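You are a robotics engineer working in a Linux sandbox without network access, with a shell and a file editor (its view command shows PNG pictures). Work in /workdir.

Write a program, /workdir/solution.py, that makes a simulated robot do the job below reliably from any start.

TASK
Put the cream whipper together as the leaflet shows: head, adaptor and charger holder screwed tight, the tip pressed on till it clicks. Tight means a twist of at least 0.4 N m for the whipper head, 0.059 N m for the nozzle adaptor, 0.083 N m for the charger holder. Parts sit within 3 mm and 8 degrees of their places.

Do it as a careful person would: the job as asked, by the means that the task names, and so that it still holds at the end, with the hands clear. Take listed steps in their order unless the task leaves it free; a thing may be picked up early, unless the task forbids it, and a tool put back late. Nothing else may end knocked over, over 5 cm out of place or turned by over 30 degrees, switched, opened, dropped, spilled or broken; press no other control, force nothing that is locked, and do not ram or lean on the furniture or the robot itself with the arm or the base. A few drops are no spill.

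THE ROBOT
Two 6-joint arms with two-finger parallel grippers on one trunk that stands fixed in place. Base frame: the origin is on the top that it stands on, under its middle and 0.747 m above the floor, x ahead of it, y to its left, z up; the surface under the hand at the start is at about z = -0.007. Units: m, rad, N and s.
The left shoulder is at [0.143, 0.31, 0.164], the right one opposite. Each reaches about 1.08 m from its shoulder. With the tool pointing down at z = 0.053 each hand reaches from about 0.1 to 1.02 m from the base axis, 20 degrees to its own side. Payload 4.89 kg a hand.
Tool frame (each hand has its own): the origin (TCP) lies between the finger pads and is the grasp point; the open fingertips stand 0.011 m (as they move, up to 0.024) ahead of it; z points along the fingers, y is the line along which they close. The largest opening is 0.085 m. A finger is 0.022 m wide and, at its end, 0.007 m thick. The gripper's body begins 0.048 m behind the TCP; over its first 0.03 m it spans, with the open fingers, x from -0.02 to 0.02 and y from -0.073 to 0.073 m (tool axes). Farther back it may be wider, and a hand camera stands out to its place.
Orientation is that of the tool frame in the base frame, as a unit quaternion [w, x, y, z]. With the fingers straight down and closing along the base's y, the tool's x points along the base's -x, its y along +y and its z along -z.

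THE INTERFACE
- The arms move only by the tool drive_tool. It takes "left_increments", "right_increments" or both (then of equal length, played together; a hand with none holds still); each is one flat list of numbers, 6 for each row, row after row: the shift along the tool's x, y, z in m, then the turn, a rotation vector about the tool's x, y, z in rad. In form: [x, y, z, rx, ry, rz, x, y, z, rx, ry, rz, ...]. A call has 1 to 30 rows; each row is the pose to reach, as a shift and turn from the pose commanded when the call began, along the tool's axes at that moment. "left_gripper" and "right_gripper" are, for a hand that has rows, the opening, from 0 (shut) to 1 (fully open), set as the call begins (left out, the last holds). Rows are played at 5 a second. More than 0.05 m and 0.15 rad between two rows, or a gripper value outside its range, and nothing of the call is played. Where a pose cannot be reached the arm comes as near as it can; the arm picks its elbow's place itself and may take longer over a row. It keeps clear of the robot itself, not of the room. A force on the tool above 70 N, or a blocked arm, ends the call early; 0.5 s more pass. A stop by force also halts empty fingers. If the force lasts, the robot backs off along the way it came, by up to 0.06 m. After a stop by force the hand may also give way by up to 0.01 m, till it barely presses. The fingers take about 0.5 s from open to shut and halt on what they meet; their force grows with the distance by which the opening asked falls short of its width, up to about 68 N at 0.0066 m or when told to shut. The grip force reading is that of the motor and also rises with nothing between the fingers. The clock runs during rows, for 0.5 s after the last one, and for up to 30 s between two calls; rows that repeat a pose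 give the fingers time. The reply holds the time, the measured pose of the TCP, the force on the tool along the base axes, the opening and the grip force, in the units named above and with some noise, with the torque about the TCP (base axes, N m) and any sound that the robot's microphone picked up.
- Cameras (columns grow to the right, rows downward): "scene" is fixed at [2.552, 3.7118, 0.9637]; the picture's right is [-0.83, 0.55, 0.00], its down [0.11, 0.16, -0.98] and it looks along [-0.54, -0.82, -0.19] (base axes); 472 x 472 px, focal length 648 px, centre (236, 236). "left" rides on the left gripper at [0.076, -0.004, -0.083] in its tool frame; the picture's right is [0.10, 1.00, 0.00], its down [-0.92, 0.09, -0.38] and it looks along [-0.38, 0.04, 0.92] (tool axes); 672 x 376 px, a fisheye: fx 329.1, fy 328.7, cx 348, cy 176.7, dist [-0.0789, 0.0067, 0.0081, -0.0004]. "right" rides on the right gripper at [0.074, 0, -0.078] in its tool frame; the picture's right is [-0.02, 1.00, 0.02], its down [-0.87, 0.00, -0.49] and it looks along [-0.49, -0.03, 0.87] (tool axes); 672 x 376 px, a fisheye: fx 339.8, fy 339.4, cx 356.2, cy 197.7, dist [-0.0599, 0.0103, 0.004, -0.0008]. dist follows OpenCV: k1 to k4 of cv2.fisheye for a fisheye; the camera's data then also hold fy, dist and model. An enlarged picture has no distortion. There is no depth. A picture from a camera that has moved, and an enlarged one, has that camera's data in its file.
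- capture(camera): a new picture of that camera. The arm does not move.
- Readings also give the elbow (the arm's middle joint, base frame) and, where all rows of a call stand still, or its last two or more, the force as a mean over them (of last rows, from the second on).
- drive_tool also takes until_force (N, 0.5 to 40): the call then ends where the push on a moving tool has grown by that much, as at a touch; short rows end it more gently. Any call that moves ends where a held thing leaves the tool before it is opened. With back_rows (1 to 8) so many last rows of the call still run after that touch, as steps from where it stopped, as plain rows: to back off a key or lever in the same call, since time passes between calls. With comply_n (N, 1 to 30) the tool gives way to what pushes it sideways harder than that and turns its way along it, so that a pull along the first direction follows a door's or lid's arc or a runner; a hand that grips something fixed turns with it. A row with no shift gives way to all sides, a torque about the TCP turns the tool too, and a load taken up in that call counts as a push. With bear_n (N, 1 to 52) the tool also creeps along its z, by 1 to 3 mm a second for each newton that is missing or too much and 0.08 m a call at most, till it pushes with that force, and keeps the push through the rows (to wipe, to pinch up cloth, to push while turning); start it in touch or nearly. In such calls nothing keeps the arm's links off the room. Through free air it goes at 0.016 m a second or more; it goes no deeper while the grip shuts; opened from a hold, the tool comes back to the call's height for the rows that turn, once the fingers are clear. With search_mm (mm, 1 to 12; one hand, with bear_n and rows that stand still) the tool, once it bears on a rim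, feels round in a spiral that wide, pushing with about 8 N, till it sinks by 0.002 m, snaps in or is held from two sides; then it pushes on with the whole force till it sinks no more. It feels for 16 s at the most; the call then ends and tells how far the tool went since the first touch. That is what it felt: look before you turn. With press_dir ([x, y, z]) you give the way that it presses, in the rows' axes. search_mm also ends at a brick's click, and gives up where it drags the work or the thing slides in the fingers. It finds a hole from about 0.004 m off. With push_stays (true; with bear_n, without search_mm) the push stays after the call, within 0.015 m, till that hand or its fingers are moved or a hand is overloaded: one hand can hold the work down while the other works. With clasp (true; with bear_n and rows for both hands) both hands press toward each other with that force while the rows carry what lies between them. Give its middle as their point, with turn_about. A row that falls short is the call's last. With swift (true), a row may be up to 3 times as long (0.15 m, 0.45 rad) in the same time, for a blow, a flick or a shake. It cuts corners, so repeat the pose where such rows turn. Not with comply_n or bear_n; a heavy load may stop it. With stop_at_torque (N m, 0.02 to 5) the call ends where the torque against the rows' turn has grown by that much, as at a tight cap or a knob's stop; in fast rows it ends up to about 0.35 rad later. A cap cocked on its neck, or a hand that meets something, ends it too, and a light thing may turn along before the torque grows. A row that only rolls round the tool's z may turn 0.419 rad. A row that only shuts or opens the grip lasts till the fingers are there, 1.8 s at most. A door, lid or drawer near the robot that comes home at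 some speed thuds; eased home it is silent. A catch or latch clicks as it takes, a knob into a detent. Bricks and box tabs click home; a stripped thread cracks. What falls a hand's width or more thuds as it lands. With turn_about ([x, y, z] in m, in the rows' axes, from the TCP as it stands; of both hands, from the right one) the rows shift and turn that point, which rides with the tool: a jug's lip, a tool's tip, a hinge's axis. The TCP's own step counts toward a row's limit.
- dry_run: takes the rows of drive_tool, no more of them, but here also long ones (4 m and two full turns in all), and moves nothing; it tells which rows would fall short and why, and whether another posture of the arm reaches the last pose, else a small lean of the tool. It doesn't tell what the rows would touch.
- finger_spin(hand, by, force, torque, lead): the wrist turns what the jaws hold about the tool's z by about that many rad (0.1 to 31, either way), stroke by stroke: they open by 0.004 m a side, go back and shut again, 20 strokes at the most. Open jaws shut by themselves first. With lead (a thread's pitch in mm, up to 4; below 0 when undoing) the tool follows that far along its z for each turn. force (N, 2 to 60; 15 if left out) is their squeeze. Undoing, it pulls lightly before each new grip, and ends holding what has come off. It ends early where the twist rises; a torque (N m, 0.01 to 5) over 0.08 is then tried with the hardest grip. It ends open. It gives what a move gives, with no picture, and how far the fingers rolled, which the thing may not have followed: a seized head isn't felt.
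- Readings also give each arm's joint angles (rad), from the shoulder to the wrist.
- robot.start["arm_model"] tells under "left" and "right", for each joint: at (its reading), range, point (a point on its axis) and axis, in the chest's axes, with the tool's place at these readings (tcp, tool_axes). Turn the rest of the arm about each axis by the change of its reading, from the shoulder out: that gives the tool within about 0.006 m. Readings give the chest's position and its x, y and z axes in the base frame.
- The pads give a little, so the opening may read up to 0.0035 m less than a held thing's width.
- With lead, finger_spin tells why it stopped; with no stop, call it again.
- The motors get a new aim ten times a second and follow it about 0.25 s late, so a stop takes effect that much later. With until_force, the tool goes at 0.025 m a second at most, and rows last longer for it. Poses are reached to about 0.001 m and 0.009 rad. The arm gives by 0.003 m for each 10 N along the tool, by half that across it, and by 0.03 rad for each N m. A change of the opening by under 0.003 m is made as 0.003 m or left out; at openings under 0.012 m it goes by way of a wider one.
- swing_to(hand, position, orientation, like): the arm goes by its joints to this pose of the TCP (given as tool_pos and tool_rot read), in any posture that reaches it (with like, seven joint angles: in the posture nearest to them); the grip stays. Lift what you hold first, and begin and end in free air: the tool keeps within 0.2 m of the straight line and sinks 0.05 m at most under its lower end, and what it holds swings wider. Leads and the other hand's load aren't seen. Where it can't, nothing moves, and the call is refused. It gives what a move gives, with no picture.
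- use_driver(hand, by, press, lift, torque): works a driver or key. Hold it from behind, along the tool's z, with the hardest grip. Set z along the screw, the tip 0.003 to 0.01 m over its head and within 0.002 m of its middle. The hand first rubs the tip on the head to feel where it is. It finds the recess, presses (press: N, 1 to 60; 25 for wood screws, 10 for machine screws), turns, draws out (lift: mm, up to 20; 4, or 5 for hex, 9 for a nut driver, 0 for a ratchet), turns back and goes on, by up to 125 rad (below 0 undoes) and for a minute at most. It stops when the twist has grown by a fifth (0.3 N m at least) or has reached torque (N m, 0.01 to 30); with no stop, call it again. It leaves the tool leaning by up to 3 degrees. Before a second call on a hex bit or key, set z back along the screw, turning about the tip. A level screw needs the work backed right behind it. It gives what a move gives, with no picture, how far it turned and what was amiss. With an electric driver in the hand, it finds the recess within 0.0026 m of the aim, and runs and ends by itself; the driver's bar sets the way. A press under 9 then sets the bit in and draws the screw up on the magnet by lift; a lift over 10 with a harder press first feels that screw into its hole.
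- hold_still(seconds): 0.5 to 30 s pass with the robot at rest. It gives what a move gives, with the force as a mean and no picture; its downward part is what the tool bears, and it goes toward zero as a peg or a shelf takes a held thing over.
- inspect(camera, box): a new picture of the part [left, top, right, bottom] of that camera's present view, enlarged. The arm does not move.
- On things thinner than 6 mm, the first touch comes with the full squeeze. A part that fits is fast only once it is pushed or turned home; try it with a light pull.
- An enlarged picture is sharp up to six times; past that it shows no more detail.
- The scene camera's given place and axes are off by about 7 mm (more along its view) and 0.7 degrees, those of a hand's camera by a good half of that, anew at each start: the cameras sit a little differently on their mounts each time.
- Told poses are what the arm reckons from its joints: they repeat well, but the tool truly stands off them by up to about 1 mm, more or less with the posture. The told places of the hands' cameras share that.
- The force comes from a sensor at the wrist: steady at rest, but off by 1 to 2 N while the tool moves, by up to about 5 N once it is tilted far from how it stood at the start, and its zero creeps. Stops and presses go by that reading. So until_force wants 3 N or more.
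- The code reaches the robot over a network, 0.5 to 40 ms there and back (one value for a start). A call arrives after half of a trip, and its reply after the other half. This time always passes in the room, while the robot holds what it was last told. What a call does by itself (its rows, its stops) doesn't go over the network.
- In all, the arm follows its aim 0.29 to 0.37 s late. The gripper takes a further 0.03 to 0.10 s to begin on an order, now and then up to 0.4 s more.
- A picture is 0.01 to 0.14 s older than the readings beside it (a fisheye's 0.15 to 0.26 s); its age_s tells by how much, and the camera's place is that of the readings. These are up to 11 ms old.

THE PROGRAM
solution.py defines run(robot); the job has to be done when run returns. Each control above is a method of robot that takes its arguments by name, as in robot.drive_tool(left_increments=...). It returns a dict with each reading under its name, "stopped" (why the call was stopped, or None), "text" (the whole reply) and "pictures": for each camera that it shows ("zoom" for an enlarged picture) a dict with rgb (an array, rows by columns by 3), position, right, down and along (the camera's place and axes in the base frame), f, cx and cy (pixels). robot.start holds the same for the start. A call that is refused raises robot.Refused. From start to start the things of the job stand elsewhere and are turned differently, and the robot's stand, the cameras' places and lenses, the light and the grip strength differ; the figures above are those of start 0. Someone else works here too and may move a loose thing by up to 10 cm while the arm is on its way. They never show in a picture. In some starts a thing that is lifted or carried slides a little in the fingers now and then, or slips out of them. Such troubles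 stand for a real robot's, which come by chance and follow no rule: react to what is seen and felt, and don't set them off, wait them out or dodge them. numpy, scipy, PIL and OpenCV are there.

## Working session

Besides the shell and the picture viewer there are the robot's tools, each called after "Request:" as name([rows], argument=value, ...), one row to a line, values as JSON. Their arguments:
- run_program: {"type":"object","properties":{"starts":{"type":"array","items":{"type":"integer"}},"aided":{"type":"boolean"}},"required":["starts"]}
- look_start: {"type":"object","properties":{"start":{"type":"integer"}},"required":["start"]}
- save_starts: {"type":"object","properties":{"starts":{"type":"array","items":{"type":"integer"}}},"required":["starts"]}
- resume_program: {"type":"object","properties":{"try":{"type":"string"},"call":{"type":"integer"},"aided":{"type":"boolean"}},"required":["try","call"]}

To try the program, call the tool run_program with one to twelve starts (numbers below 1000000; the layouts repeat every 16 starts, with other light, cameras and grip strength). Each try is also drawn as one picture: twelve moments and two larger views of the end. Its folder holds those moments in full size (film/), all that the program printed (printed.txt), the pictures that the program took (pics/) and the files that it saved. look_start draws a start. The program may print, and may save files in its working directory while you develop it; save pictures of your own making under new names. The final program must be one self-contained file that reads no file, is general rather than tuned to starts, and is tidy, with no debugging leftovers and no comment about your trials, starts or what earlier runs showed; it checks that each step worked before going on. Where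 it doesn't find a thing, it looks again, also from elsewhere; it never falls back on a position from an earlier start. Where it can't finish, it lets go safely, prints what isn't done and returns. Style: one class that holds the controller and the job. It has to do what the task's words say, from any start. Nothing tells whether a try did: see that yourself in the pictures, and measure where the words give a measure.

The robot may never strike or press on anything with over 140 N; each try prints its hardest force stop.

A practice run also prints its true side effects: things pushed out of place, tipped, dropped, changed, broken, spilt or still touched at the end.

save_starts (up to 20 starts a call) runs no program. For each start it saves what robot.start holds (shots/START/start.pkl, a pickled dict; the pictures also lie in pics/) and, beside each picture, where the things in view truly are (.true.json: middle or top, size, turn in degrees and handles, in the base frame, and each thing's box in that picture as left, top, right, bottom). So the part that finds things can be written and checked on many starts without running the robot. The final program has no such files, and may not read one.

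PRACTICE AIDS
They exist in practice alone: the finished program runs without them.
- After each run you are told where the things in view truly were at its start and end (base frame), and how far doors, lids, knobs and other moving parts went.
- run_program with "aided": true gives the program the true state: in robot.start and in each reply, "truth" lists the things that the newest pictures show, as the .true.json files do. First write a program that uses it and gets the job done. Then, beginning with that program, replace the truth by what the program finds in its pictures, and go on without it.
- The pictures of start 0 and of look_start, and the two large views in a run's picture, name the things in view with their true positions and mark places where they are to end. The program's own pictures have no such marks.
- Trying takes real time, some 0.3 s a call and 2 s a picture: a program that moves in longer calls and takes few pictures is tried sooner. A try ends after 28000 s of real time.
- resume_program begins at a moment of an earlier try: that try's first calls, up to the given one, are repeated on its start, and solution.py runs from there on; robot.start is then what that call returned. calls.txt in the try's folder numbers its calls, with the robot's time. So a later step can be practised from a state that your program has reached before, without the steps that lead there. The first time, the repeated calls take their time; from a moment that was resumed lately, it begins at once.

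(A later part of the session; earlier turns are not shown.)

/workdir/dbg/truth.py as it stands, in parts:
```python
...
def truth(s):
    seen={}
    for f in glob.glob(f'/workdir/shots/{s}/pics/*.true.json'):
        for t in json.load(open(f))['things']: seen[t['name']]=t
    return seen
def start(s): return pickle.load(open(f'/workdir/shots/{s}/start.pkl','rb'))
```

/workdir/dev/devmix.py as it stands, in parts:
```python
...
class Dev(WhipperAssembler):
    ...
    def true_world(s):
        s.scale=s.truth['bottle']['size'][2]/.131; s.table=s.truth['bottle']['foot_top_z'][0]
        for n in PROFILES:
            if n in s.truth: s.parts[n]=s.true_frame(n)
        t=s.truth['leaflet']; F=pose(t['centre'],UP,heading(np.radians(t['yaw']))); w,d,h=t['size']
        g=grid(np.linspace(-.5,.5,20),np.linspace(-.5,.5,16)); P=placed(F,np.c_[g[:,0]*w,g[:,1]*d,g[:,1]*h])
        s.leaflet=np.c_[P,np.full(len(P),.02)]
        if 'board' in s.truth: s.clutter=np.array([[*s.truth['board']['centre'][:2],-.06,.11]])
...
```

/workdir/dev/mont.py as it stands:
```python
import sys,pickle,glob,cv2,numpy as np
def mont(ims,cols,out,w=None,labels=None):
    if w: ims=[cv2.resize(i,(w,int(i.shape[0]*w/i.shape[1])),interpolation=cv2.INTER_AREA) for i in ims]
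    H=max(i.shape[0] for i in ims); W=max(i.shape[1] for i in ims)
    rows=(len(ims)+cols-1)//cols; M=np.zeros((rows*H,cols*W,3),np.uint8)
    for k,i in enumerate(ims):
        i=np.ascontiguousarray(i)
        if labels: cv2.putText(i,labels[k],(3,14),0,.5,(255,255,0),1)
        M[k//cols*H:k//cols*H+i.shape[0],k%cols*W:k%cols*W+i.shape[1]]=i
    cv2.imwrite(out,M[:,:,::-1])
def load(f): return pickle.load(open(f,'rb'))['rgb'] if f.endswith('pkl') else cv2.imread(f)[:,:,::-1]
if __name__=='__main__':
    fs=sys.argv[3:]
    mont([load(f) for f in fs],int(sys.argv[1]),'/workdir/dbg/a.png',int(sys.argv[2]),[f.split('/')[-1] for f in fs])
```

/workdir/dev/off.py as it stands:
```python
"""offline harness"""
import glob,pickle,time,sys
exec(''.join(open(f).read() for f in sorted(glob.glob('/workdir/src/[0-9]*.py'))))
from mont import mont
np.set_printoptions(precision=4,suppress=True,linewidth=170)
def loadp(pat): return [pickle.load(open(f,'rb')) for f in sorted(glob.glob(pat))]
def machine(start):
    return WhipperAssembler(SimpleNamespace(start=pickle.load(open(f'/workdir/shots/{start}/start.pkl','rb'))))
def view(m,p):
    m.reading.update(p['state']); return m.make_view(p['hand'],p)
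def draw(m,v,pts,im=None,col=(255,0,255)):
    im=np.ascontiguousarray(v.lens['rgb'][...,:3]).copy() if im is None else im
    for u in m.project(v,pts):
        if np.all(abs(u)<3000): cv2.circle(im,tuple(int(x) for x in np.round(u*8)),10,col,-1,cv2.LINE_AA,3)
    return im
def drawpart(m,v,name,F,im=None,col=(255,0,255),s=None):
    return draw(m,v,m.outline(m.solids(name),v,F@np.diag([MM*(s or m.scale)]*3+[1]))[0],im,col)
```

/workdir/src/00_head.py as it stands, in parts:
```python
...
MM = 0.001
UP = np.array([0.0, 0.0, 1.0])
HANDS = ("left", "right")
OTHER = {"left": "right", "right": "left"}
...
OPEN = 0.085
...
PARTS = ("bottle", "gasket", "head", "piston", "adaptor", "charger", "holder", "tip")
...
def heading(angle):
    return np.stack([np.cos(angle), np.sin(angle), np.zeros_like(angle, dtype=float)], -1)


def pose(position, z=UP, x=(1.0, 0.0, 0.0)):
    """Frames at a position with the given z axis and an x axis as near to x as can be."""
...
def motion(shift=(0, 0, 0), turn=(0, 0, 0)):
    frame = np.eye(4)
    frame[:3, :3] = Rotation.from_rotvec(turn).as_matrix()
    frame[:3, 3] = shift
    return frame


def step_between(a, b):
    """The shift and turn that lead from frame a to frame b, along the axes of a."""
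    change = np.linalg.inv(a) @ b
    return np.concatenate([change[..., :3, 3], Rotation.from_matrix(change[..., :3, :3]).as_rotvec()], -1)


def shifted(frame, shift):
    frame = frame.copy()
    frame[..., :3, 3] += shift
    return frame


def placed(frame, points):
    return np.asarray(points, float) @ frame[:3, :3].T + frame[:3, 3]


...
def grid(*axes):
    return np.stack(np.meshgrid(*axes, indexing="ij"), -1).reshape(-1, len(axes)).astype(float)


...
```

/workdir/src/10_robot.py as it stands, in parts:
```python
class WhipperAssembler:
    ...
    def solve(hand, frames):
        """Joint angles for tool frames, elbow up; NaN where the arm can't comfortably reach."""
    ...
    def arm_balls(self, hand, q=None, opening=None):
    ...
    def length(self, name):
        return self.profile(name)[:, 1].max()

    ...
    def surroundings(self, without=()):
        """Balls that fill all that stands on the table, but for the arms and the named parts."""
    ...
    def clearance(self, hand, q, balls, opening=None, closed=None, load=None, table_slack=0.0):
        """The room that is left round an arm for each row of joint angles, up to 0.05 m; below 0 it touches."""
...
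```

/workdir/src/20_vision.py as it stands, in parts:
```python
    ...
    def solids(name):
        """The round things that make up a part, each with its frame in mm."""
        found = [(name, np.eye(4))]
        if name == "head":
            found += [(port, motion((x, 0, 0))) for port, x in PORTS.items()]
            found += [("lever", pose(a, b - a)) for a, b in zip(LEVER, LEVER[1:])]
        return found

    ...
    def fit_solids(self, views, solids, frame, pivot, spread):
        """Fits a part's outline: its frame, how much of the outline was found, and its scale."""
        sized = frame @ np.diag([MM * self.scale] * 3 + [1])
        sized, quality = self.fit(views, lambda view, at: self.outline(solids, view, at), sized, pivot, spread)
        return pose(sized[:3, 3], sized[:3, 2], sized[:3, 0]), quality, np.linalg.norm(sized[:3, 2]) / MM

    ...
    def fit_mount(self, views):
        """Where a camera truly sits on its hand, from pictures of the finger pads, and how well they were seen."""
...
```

```bash
cd /workdir/dev && cat t1.py; cat > t2.py <<'E'
exec(open('off.py').read())
m=machine(2)
R='/workdir/runs/007_start2/'
# table tone
for h,pat in (('left','p00[0-8]_cal.pkl'),('right','p02[0-7]_cal.pkl')):
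    ps=loadp(R+pat); assert ps[0]['hand']==h
    m.table_tone[h]=np.median(np.vstack([view(m,p).tone[::8,::8].reshape(-1,3) for p in ps]),0)
print(m.table_tone)
for h,pat in (('left','p01[34]_finger.pkl'),('right','p03[12]_finger.pkl')):
    vs=[view(m,p) for p in loadp(R+pat)]
    m.mount[h],q=m.fit_mount(vs); print(h,q)
ims=[];lab=[]
sign={'holder':1,'adaptor':-1,'tip':-1}
rng=np.random.default_rng(int(sys.argv[1]))
for n in PARTS:
    ps=loadp(R+f'p*_{n}.pkl'); t=ps[-1]['truth'][n]
    c=np.array(t['centre']); a=np.radians(t['yaw'])
    if n=='head': F=pose(np.r_[c[:2],t['foot_top_z'][0]]-heading(a+np.pi/2)*(t['size'][1]-t['size'][0])/2,UP,heading(a))
    elif t['tilt']<30: F=pose(np.r_[c[:2],t['foot_top_z'][0]])
    else: F=pose(c-sign[n]*heading(a)*t['size'][2]/2,sign[n]*heading(a),UP)
    vs=[view(m,p) for p in ps]
    mid=placed(F,UP*m.length(n)/2)
    lying=t['tilt']>30
    def go(vs,free):
        P=pose(mid); D=P@motion(rng.normal(size=3)*[2*MM,2*MM,0],[0,0,rng.normal()*.08*(lying or n=='head')])@np.linalg.inv(P)
        t0=time.time()
        G,q,s=m.fit_solids(vs,m.solids(n),D@F,D@P,[2.5*MM,2.5*MM,2*MM*free,0,0,.1*(lying or n=='head'),.04*free])
        print(n,len(vs),'q %.2f s %.3f'%(q,s),(placed(G,UP*m.length(n)/2*s)-mid)*1e3,G[:3,3]*1e3,np.degrees(step_between(F,G)[3:])*(lying or n=='head'),'%.2fs'%(time.time()-t0))
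        return G,s
    G,s=go(vs,1); 
    F=G; mid=placed(F,UP*m.length(n)/2)
    for v in vs:
        go([v],0)
        ims.append(drawpart(m,v,n,G,s=s)); lab.append(n)
mont(ims[:25],5,'/workdir/dbg/a.png',336,lab[:25]); mont(ims[25:],5,'/workdir/dbg/b.png',336,lab[25:])
E
python3 t2.py 0
```

```text
from off import *
cal=pickle.load(open('../runs/007_start2/cal.dat','rb'))
ims=[];lab=[]
for run in ['007_start2']+[f'006_start{s}' for s in (0,2,3,5,6,10,11,12,13,14)]:
    m=machine(int(run.split('start')[1]))
    for h in HANDS:
        ps=[p for p in loadp(f'../runs/{run}/p*_finger.pkl') if p['hand']==h]
        m.table_tone[h]=np.median(view(m,ps[0]).tone[:200,400:].reshape(-1,3),0)
        vs=[view(m,p) for p in ps]; t=time.time(); M,q=m.fit_mount(vs)
        e=step_between(m.told_mount[h],M); print(run,h,(e[:3]*1e3).round(2),np.degrees(e[3:]).round(2),'q %.2f t %.2f'%(q,time.time()-t))
        if run=='007_start2': print('     gasket-based',(cal[h][:3]*1e3).round(2),np.degrees(cal[h][3:6]).round(2))
        m.mount[h]=M; v=view(m,ps[0]); ims.append(draw(m,v,m.pad_outline(v,v.tool@np.diag([MM,MM,MM,1]))[0])); lab.append(run+h)
mont(ims[2:14],6,'../dbg/a.png',300,lab[2:14])
{'left': array([-0.1563, -0.1126,  4.9168], dtype=float32), 'right': array([-0.1673, -0.0918,  4.7653], dtype=float32)}
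left 0.8418179255646306
right 0.8318431701110454
bottle 10 q 0.53 s 0.996 [ 0.1045 -0.1869  0.6757] [174.1045 -50.1869  -5.0591] [0. 0. 0.] 0.31s
bottle 1 q 0.43 s 1.000 [1.13   0.1318 0.    ] [175.2345 -50.0551  -5.0591] [0. 0. 0.] 0.03s
bottle 1 q 0.47 s 1.000 [ 5.701  -0.3757  0.    ] [179.8056 -50.5626  -5.0591] [0. 0. 0.] 0.03s
bottle 1 q 0.39 s 1.000 [-2.2856  6.5111  0.    ] [171.8189 -43.6758  -5.0591] [0. 0. 0.] 0.03s
bottle 1 q 0.35 s 1.000 [-2.1623  6.6882  0.    ] [171.9422 -43.4987  -5.0591] [0. 0. 0.] 0.03s
bottle 1 q 0.64 s 1.000 [ 0.8688 -0.0984  0.    ] [174.9734 -50.2853  -5.0591] [0. 0. 0.] 0.03s
bottle 1 q 0.53 s 1.000 [ 0.967  -0.0645  0.    ] [175.0715 -50.2514  -5.0591] [0. 0. 0.] 0.03s
bottle 1 q 0.57 s 1.000 [-0.1741  0.2939  0.    ] [173.9305 -49.893   -5.0591] [0. 0. 0.] 0.03s
bottle 1 q 0.45 s 1.000 [-0.1989  0.4399  0.    ] [173.9056 -49.747   -5.0591] [0. 0. 0.] 0.03s
bottle 1 q 0.62 s 1.000 [0.0739 0.0736 0.    ] [174.1784 -50.1133  -5.0591] [0. 0. 0.] 0.03s
bottle 1 q 0.47 s 1.000 [-0.0842  0.1681  0.    ] [174.0203 -50.0188  -5.0591] [0. 0. 0.] 0.04s
gasket 5 q 0.42 s 1.002 [ 0.3465 -0.0721 -0.0091] [218.3465  85.9279  -6.0189] [0. 0. 0.] 0.18s
gasket 1 q 0.31 s 1.000 [-0.0239 -0.1422  0.    ] [218.3226  85.7857  -6.0189] [0. 0. 0.] 0.04s
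gasket 1 q 0.60 s 1.000 [-0.1724 -0.0816  0.    ] [218.1741  85.8463  -6.0189] [0. 0. 0.] 0.04s
gasket 1 q 0.76 s 1.000 [0.07   0.0095 0.    ] [218.4165  85.9375  -6.0189] [0. 0. 0.] 0.04s
gasket 1 q 0.68 s 1.000 [-0.0868 -0.3208  0.    ] [218.2597  85.6071  -6.0189] [0. 0. 0.] 0.04s
gasket 1 q 0.76 s 1.000 [-0.0127  0.2286  0.    ] [218.3338  86.1565  -6.0189] [0. 0. 0.] 0.04s
head 10 q 0.45 s 1.001 [ 0.5063 -0.1887 -0.183 ] [381.9205 108.3179  -6.2   ] [0.    0.    0.043] 0.96s
head 1 q 0.46 s 1.000 [-0.1321 -0.4393  0.    ] [381.7884 107.8786  -6.2   ] [ 0.     0.    -0.255] 0.08s
head 1 q 0.46 s 1.000 [-0.2327 -0.2719  0.    ] [381.6878 108.046   -6.2   ] [0.     0.     0.0789] 0.07s
head 1 q 0.42 s 1.000 [-0.0054 -0.269  -0.    ] [381.9151 108.0489  -6.2   ] [ 0.     0.    -0.107] 0.07s
head 1 q 0.46 s 1.000 [ 0.0456 -0.2793  0.    ] [381.966  108.0386  -6.2   ] [ 0.      0.     -0.0374] 0.07s
head 1 q 0.54 s 1.000 [0.0757 0.0369 0.    ] [381.9962 108.3548  -6.2   ] [0.     0.     0.1472] 0.09s
head 1 q 0.54 s 1.000 [ 0.0546  0.1233 -0.    ] [381.9751 108.4412  -6.2   ] [0.     0.     0.0244] 0.08s
head 1 q 0.49 s 1.000 [-0.0082 -0.033   0.    ] [381.9122 108.2849  -6.2   ] [ 0.      0.     -0.1708] 0.09s
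head 1 q 0.47 s 1.000 [-0.0119 -0.0513 -0.    ] [381.9086 108.2666  -6.2   ] [0.     0.     0.0128] 0.09s
head 1 q 0.56 s 1.000 [-0.0069 -0.0119  0.    ] [381.9136 108.306   -6.2   ] [0.     0.     0.0136] 0.11s
head 1 q 0.49 s 1.000 [ 0.0057 -0.0242 -0.    ] [381.9261 108.2937  -6.2   ] [ 0.    0.   -0.09] 0.10s
piston 5 q 0.33 s 1.003 [-0.2357  0.2568 -0.0287] [471.7643  73.2568  -6.058 ] [0. 0. 0.] 0.14s
piston 1 q 0.49 s 1.000 [ 0.0258 -0.1569  0.    ] [471.7901  73.1     -6.058 ] [0. 0. 0.] 0.03s
piston 1 q 0.47 s 1.000 [ 0.332  -0.4617  0.    ] [472.0962  72.7951  -6.058 ] [0. 0. 0.] 0.03s
piston 1 q 0.48 s 1.000 [-0.1166 -0.1595  0.    ] [471.6477  73.0973  -6.058 ] [0. 0. 0.] 0.03s
piston 1 q 0.49 s 1.000 [ 0.2127 -0.5077  0.    ] [471.977   72.7491  -6.058 ] [0. 0. 0.] 0.03s
piston 1 q 0.58 s 1.000 [0.0361 0.016  0.    ] [471.8004  73.2728  -6.058 ] [0. 0. 0.] 0.03s
adaptor 4 q 0.29 s 1.001 [-0.2687 -0.0405  0.6651] [87.2854 20.3354  3.6651] [0.0732 0.     0.    ] 0.17s
adaptor 1 q 0.41 s 1.000 [0.0133 0.0016 0.    ] [87.304  20.3162  3.6651] [0.0645 0.     0.    ] 0.04s
adaptor 1 q 0.38 s 1.000 [-0.2455 -0.0548 -0.    ] [87.0645 20.1834  3.6651] [0.3023 0.     0.    ] 0.05s
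adaptor 1 q 0.41 s 1.000 [-0.3959 -0.0829  0.    ] [86.8906 20.2482  3.6651] [0.0134 0.     0.    ] 0.04s
adaptor 1 q 0.24 s 1.000 [ 0.3571 -0.2884  0.    ] [87.6543 20.      3.6651] [0.146 0.    0.   ] 0.05s
charger 5 q 0.40 s 1.003 [ 0.2796 -0.2325  0.416 ] [291.2796  94.7675  -5.6774] [0. 0. 0.] 0.14s
charger 1 q 0.58 s 1.000 [0.3273 0.0976 0.    ] [291.6069  94.8651  -5.6774] [0. 0. 0.] 0.03s
charger 1 q 0.54 s 1.000 [ 0.1279 -0.1934  0.    ] [291.4074  94.5741  -5.6774] [0. 0. 0.] 0.03s
charger 1 q 0.53 s 1.000 [-0.0376 -0.0442  0.    ] [291.242   94.7233  -5.6774] [0. 0. 0.] 0.03s
charger 1 q 0.47 s 1.000 [-0.0566 -0.4116  0.    ] [291.2229  94.3559  -5.6774] [0. 0. 0.] 0.03s
charger 1 q 0.45 s 1.000 [-0.1221 -0.2684  0.    ] [291.1574  94.4991  -5.6774] [0. 0. 0.] 0.03s
holder 4 q 0.28 s 0.995 [ 0.4432 -0.0706  0.0597] [215.6662 315.4284   6.0597] [0.4024 0.     0.    ] 0.15s
holder 1 q 0.44 s 1.000 [ 0.0121 -0.1136  0.    ] [215.6771 315.3452   6.0597] [-0.0483  0.      0.    ] 0.04s
holder 1 q 0.40 s 1.000 [-0.262   0.5843 -0.    ] [215.4019 316.0683   6.0597] [-0.0885  0.      0.    ] 0.04s
holder 1 q 0.36 s 1.000 [-0.2362 -0.1246  0.    ] [215.4279 315.3546   6.0597] [-0.0808  0.      0.    ] 0.04s
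holder 1 q 0.27 s 1.000 [-1.407   0.0877  0.    ] [214.2484 315.7993   6.0597] [-0.451  0.     0.   ] 0.05s
tip 2 q 0.35 s 0.997 [ 0.2783 -0.54   -0.1316] [256.2268 -39.3667   1.8684] [-0.4814  0.      0.    ] 0.07s
tip 1 q 0.47 s 1.000 [ 0.1394 -0.1015  0.    ] [256.1421 -39.2797   1.8684] [0.8475 0.     0.    ] 0.03s
tip 1 q 0.30 s 1.000 [0.0111 0.0853 0.    ] [256.2973 -39.3324   1.8684] [-0.2263  0.      0.    ] 0.04s
```

View /workdir/dbg/a.png

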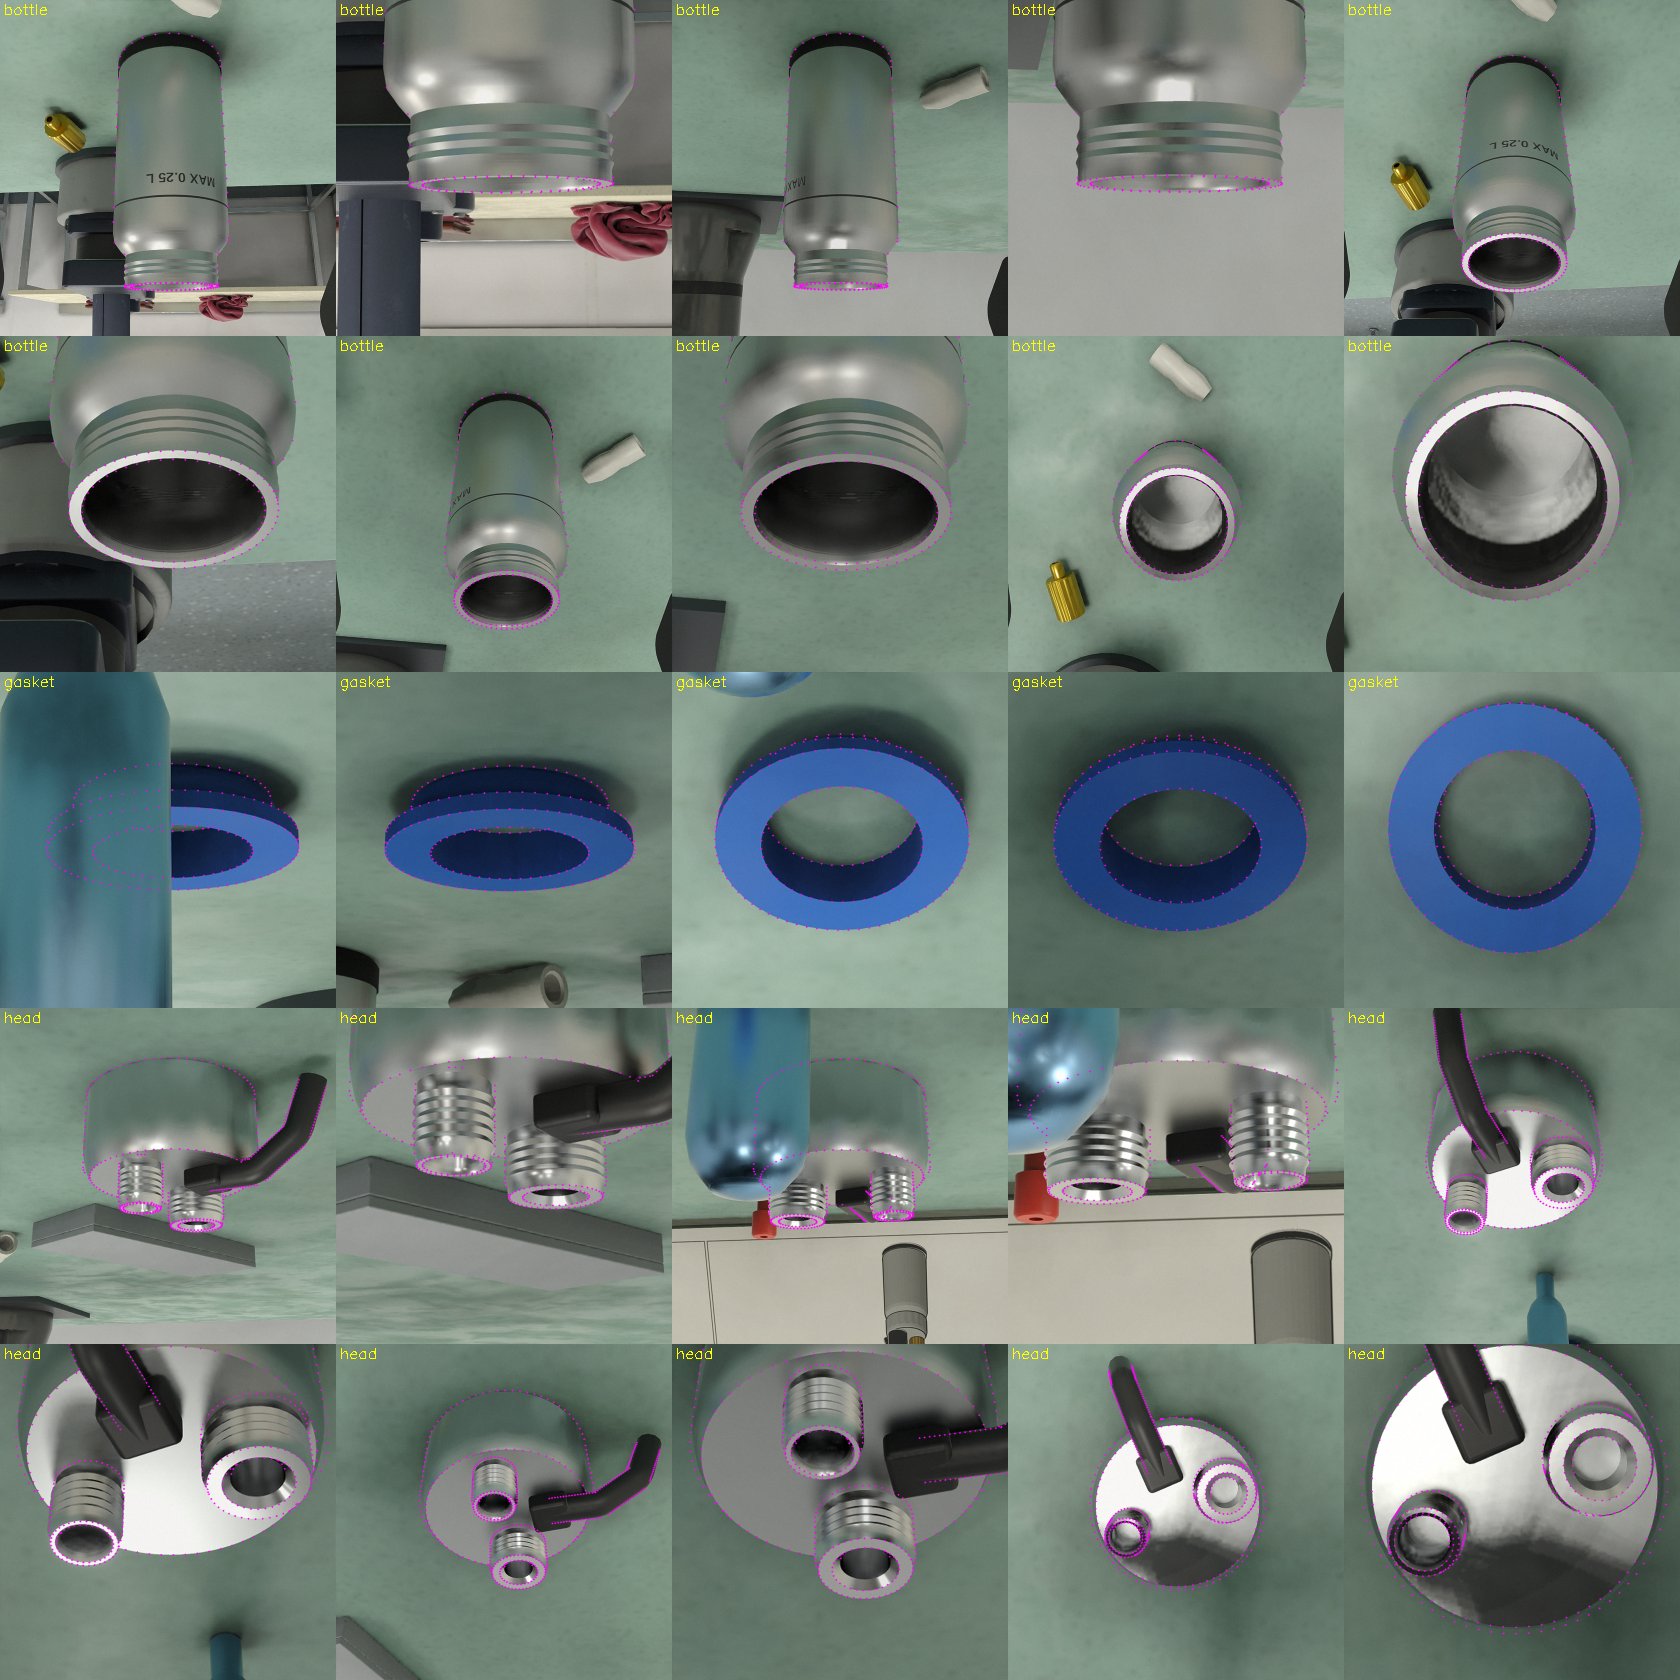

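View /workdir/dbg/b.png

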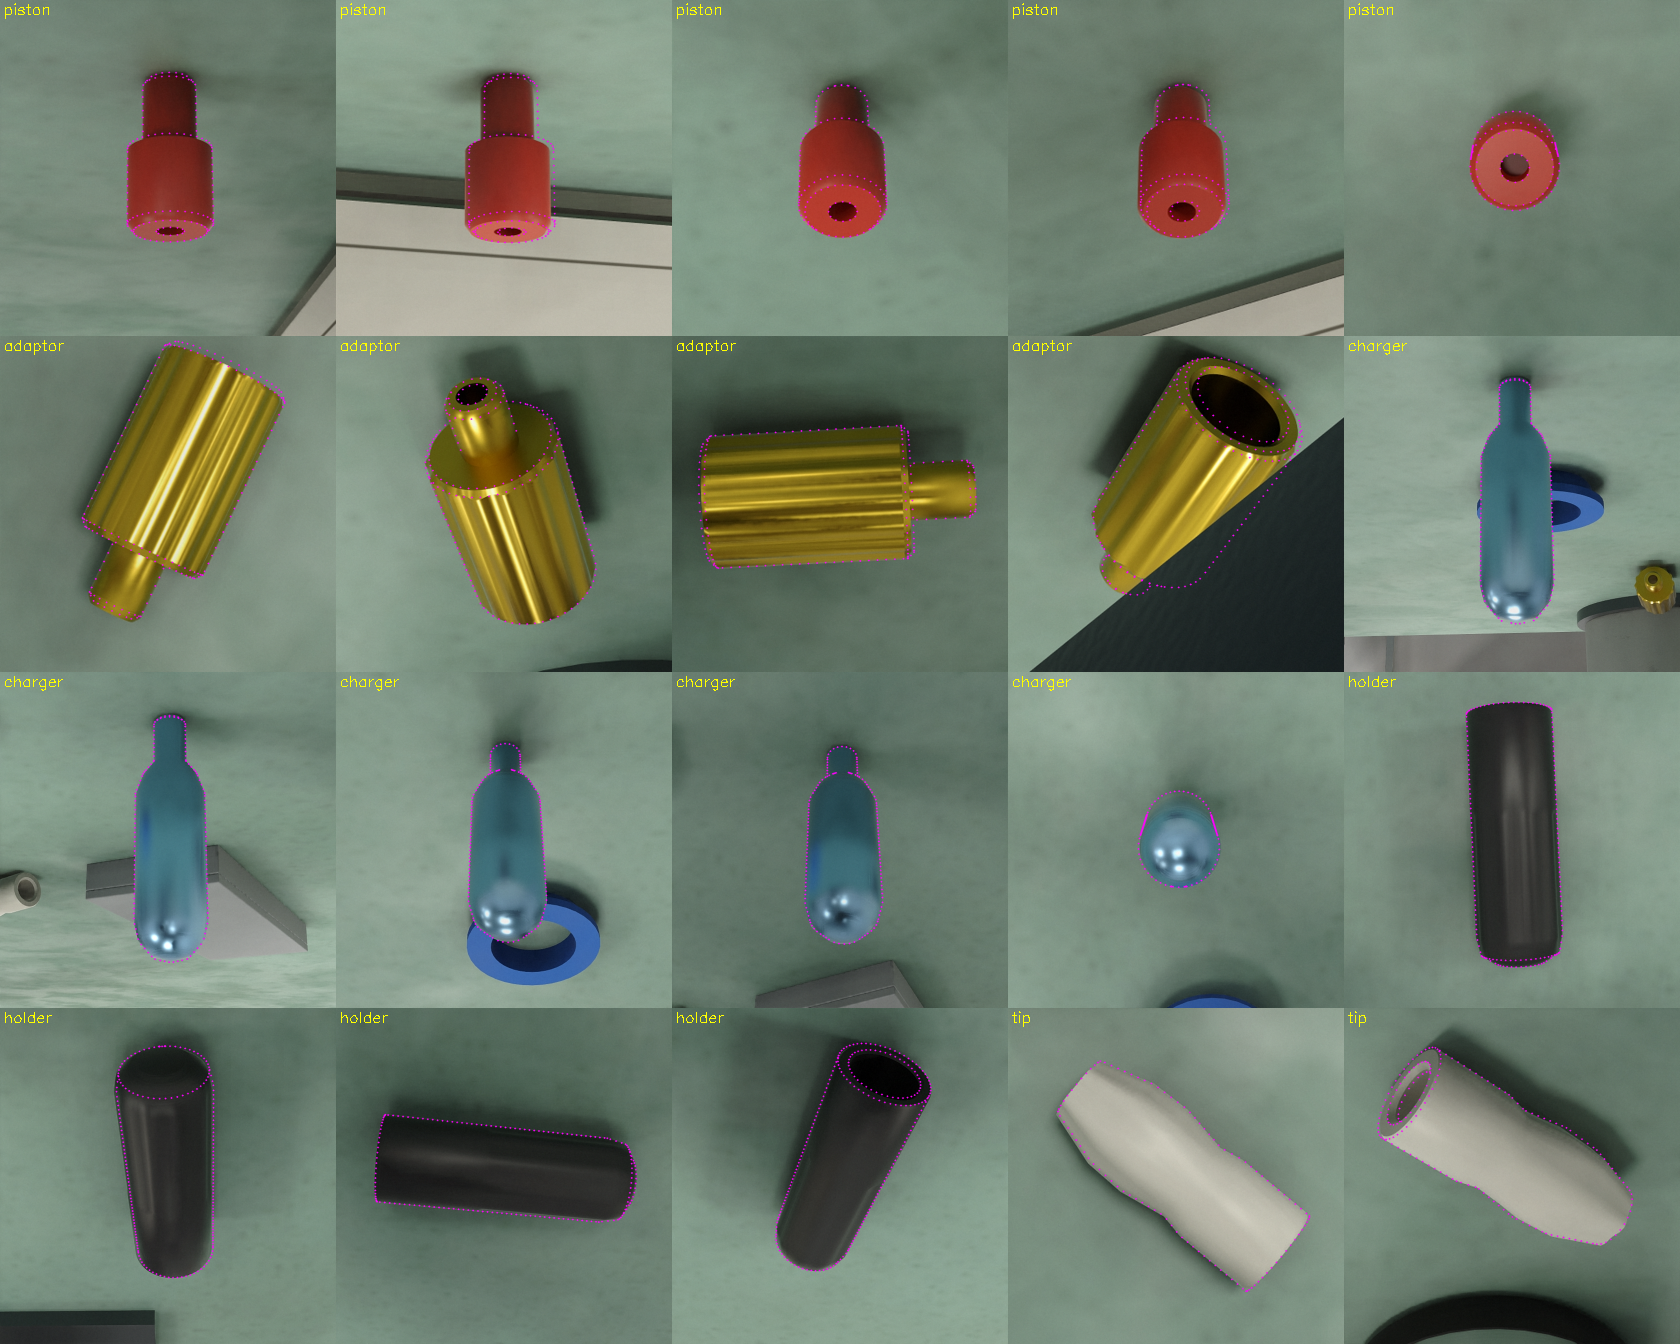

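```bash
cd /workdir/dev && sed -i 's#\[2\]/.131#[2]/.122#' devmix.py && cat > t3.py <<'E'
exec(open('off.py').read()); exec(open('devmix.py').read())
sys.path.insert(0,'/workdir/dbg'); from truth import truth,start
def world(s):
    st=start(s); st['truth']=list(truth(s).values()); d=Dev(SimpleNamespace(start=st)); d.true_world(); return d
if __name__=='__main__':
  for s in range(16):
    d=world(s); B=d.parts['bottle'][:3,3]
    out=[]
    for helper in HANDS:
        worker=OTHER[helper]
        g=grid(np.radians(np.arange(0,360,10)),np.radians([15,25,35]),[.055,.07],[1,-1])
        z=heading(g[:,0])*np.cos(g[:,1:2])-UP*np.sin(g[:,1:2])
        F=pose(B+UP*g[:,2:3]-z*.006,z,UP*g[:,3:4])
        q=d.solve(helper,F)
        c=d.clearance(helper,q,d.surroundings(['bottle']),OPEN,.057)
        c2=d.clearance(helper,d.solve(helper,shifted(F,-z*.05)),d.surroundings(),OPEN)
        c=np.minimum(c,c2)
        W=pose(B+UP*.125*d.scale,-UP,heading(np.radians(np.arange(0,360,15))))
        qw=d.solve(worker,W)
        best=[]
        for i in np.nonzero(c>.003)[0]:
            cw=d.clearance(worker,qw,np.vstack([d.surroundings(['bottle']),d.arm_balls(helper,q[i],.057)]),.065,.054)
            best.append(((cw>.005).sum(),round(min(c[i],np.median(cw))*1e3),tuple(np.r_[np.degrees(g[i,:2]),g[i,2]*1e3,g[i,3]].round().astype(int).tolist())))
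        best.sort(reverse=True)
        print(s,B[:2].round(2),helper,len(best),[(int(a),b,c) for a,b,c in best[:3]])
E
python3 t3.py
```

```text
0 [0.24 0.25] left 90 [(4, -4, (160, 25, 55, 1)), (4, -8, (210, 35, 55, -1)), (2, -17, (220, 35, 55, -1))]
0 [0.24 0.25] right 33 [(13, 5, (180, 15, 70, 1)), (13, 3, (180, 15, 55, 1)), (11, 2, (170, 15, 70, 1))]
1 [0.2  0.16] left 113 [(13, 5, (210, 15, 70, 1)), (13, 4, (210, 15, 55, 1)), (12, 5, (220, 15, 55, 1))]
1 [0.2  0.16] right 117 [(14, 9, (220, 15, 55, 1)), (14, 6, (210, 15, 70, 1)), (14, 4, (210, 15, 55, 1))]
2 [ 0.17 -0.05] left 117 [(12, 5, (120, 15, 55, 1)), (12, 4, (140, 15, 55, 1)), (10, -2, (210, 15, 55, 1))]
2 [ 0.17 -0.05] right 124 [(12, 5, (210, 15, 55, 1)), (11, 4, (140, 15, 55, 1)), (11, 3, (120, 15, 55, 1))]
3 [ 0.23 -0.32] left 67 [(3, -12, (190, 15, 55, 1)), (2, -12, (200, 35, 55, -1)), (2, -12, (190, 35, 55, -1))]
3 [ 0.23 -0.32] right 108 [(0, -14, (200, 25, 70, 1)), (0, -16, (190, 35, 70, 1)), (0, -16, (190, 35, 55, 1))]
4 [0.49 0.05] left 121 [(12, 7, (260, 15, 55, 1)), (8, -1, (320, 35, 55, -1)), (8, -1, (310, 35, 55, -1))]
4 [0.49 0.05] right 116 [(8, -1, (100, 35, 55, -1)), (8, -1, (80, 35, 55, -1)), (8, -1, (70, 35, 55, -1))]
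5 [ 0.55 -0.27] left 24 [(9, 2, (0, 35, 55, -1)), (7, -2, (350, 35, 55, -1)), (7, -2, (340, 35, 55, -1))]
5 [ 0.55 -0.27] right 162 [(13, 8, (150, 15, 55, 1)), (13, 8, (140, 15, 55, 1)), (13, 8, (120, 15, 55, 1))]
6 [ 0.2  -0.38] left 61 [(0, -1000, (290, 35, 70, -1)), (0, -1000, (280, 35, 70, -1)), (0, -1000, (280, 35, 55, -1))]
6 [ 0.2  -0.38] right 69 [(0, -31, (240, 15, 55, 1)), (0, -36, (240, 15, 70, 1)), (0, -38, (230, 15, 70, 1))]
7 [ 0.23 -0.26] left 31 [(12, 1, (180, 15, 70, 1)), (8, 3, (190, 25, 70, -1)), (8, -4, (190, 35, 55, -1))]
7 [ 0.23 -0.26] right 77 [(1, -20, (140, 35, 55, -1)), (0, -8, (190, 25, 70, 1)), (0, -9, (180, 25, 70, 1))]
8 [0.4  0.24] left 104 [(13, 7, (280, 15, 55, 1)), (12, 8, (290, 15, 55, 1)), (12, 4, (290, 25, 70, -1))]
8 [0.4  0.24] right 71 [(13, 5, (120, 25, 70, -1)), (12, 4, (110, 25, 70, -1)), (10, 3, (20, 25, 70, -1))]
9 [ 0.32 -0.28] left 11 [(5, -2, (180, 35, 55, -1)), (0, -8, (320, 25, 70, 1)), (0, -8, (180, 35, 70, -1))]
9 [ 0.32 -0.28] right 103 [(5, 0, (100, 15, 55, 1)), (4, -3, (140, 35, 55, -1)), (4, -4, (190, 25, 55, 1))]
10 [ 0.32 -0.26] left 27 [(10, 2, (300, 35, 55, -1)), (9, 2, (330, 35, 55, -1)), (8, 0, (310, 35, 55, -1))]
10 [ 0.32 -0.26] right 112 [(13, 7, (130, 15, 55, 1)), (13, 7, (100, 15, 55, 1)), (13, 6, (120, 15, 55, 1))]
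11 [ 0.38 -0.52] left 29 [(10, 2, (270, 35, 55, -1)), (10, 2, (240, 35, 55, -1)), (10, 1, (260, 35, 55, -1))]
11 [ 0.38 -0.52] right 163 [(0, -1000, (280, 35, 70, 1)), (0, -1000, (280, 35, 70, -1)), (0, -1000, (280, 35, 55, 1))]
12 [ 0.2  -0.04] left 69 [(14, 8, (150, 15, 55, 1)), (11, 3, (150, 15, 70, 1)), (11, 3, (140, 15, 70, 1))]
12 [ 0.2  -0.04] right 95 [(13, 7, (150, 15, 55, 1)), (13, 4, (170, 15, 55, 1)), (11, 3, (160, 15, 55, 1))]
13 [ 0.32 -0.37] left 26 [(10, 2, (210, 35, 55, -1)), (8, -2, (200, 35, 55, -1)), (4, -11, (210, 25, 55, 1))]
13 [ 0.32 -0.37] right 105 [(1, -6, (100, 35, 55, -1)), (0, 1, (120, 35, 55, -1)), (0, -5, (120, 35, 70, -1))]
14 [ 0.22 -0.39] left 9 [(0, -1000, (290, 35, 70, -1)), (0, -1000, (290, 35, 55, -1)), (0, -1000, (280, 35, 70, -1))]
14 [ 0.22 -0.39] right 69 [(0, -36, (240, 15, 55, 1)), (0, -39, (230, 15, 70, 1)), (0, -40, (240, 15, 70, 1))]
15 [ 0.25 -0.03] left 129 [(14, 5, (140, 15, 70, 1)), (13, 6, (200, 15, 55, 1)), (13, 5, (200, 15, 70, 1))]
15 [ 0.25 -0.03] right 136 [(12, 6, (200, 15, 55, 1)), (12, 1, (150, 15, 55, 1)), (10, 2, (180, 35, 55, -1))]
```

```bash
cd /workdir/dev && sed -i 's/np.radians(\[15,25,35\]),\[.055,.07\]/np.radians([0,8,16,24]),[.045,.06,.075]/; s/z\*.006/z*.012/; s/UP\*.125/UP*.136/' t3.py && python3 t3.py
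```

```text
0 [0.24 0.25] left 84 [(7, -6, (160, 24, 75, 1)), (0, 0, (150, 24, 60, 1)), (0, -2, (160, 24, 60, 1))]
0 [0.24 0.25] right 16 [(15, 5, (170, 24, 75, -1)), (15, 5, (160, 24, 75, -1)), (13, 9, (180, 16, 75, 1))]
1 [0.2  0.16] left 105 [(17, 7, (220, 24, 75, -1)), (15, 9, (220, 16, 60, 1)), (15, 9, (220, 8, 75, 1))]
1 [0.2  0.16] right 73 [(23, 12, (150, 8, 60, 1)), (23, 11, (150, 0, 75, 1)), (18, 10, (80, 24, 75, -1))]
2 [ 0.17 -0.05] left 85 [(14, 6, (120, 16, 60, 1)), (12, 7, (140, 16, 60, 1)), (12, 5, (210, 8, 75, 1))]
2 [ 0.17 -0.05] right 111 [(23, 18, (110, 0, 75, 1)), (23, 15, (120, 0, 75, 1)), (23, 7, (130, 0, 75, 1))]
3 [ 0.23 -0.32] left 21 [(4, -5, (190, 24, 75, -1)), (3, -5, (210, 24, 75, -1)), (3, -5, (200, 24, 75, -1))]
3 [ 0.23 -0.32] right 119 [(0, -19, (200, 24, 75, 1)), (0, -24, (210, 24, 75, 1)), (0, -25, (210, 24, 60, 1))]
4 [0.49 0.05] left 47 [(18, 5, (300, 24, 75, -1)), (17, 5, (270, 24, 75, -1)), (16, 5, (310, 24, 75, -1))]
4 [0.49 0.05] right 38 [(18, 5, (60, 24, 75, -1)), (17, 5, (90, 24, 75, -1)), (17, 5, (30, 24, 75, -1))]
5 [ 0.55 -0.27] left 0 []
5 [ 0.55 -0.27] right 142 [(23, 18, (140, 8, 60, 1)), (23, 18, (130, 8, 60, 1)), (23, 18, (130, 0, 75, 1))]
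6 [ 0.2  -0.38] left 35 [(0, -1000, (240, 24, 75, 1)), (0, -1000, (240, 24, 75, -1)), (0, -1000, (230, 24, 75, 1))]
6 [ 0.2  -0.38] right 67 [(0, -37, (240, 16, 60, 1)), (0, -38, (230, 16, 75, 1)), (0, -39, (240, 16, 45, 1))]
7 [ 0.23 -0.26] left 11 [(16, 4, (180, 24, 75, -1)), (14, 9, (190, 24, 75, -1)), (14, 4, (170, 24, 75, -1))]
7 [ 0.23 -0.26] right 62 [(0, -6, (190, 24, 75, 1)), (0, -11, (180, 24, 75, 1)), (0, -12, (190, 24, 60, 1))]
8 [0.4  0.24] left 81 [(22, 18, (290, 8, 60, 1)), (22, 18, (290, 0, 75, 1)), (22, 18, (280, 8, 60, 1))]
8 [0.4  0.24] right 12 [(17, 11, (110, 24, 75, -1)), (16, 11, (120, 24, 75, -1)), (16, 6, (20, 24, 75, -1))]
9 [ 0.32 -0.28] left 0 []
9 [ 0.32 -0.28] right 71 [(13, 8, (130, 16, 60, 1)), (13, 5, (120, 16, 60, 1)), (13, 5, (110, 16, 60, 1))]
10 [ 0.32 -0.26] left 4 [(17, 9, (300, 24, 75, -1)), (16, 9, (290, 24, 75, -1)), (15, 9, (310, 24, 75, -1))]
10 [ 0.32 -0.26] right 77 [(19, 5, (130, 8, 60, 1)), (17, 9, (120, 24, 75, -1)), (15, 11, (120, 8, 75, 1))]
11 [ 0.38 -0.52] left 0 []
11 [ 0.38 -0.52] right 188 [(0, -1000, (250, 24, 75, -1)), (0, -1000, (240, 24, 75, -1)), (0, -1000, (230, 24, 75, -1))]
12 [ 0.2  -0.04] left 37 [(16, 7, (160, 24, 75, -1)), (16, 6, (310, 24, 75, -1)), (14, 13, (150, 16, 60, 1))]
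12 [ 0.2  -0.04] right 60 [(23, 12, (160, 0, 75, 1)), (23, 6, (150, 8, 60, 1)), (23, 5, (160, 8, 60, 1))]
13 [ 0.32 -0.37] left 4 [(15, 9, (200, 24, 75, -1)), (9, -4, (200, 24, 60, 1)), (4, -5, (200, 24, 75, 1))]
13 [ 0.32 -0.37] right 121 [(0, -5, (100, 24, 75, -1)), (0, -6, (110, 24, 60, 1)), (0, -7, (110, 24, 75, 1))]
14 [ 0.22 -0.39] left 1 [(0, -1000, (190, 24, 75, 1))]
14 [ 0.22 -0.39] right 62 [(0, -41, (240, 16, 60, 1)), (0, -45, (230, 16, 75, 1)), (0, -46, (280, 24, 75, -1))]
15 [ 0.25 -0.03] left 73 [(18, 9, (330, 24, 75, -1)), (17, 5, (210, 24, 75, -1)), (16, 9, (320, 24, 75, -1))]
15 [ 0.25 -0.03] right 102 [(16, 9, (20, 24, 75, -1)), (14, 9, (170, 24, 75, -1)), (14, 9, (160, 24, 75, -1))]
```

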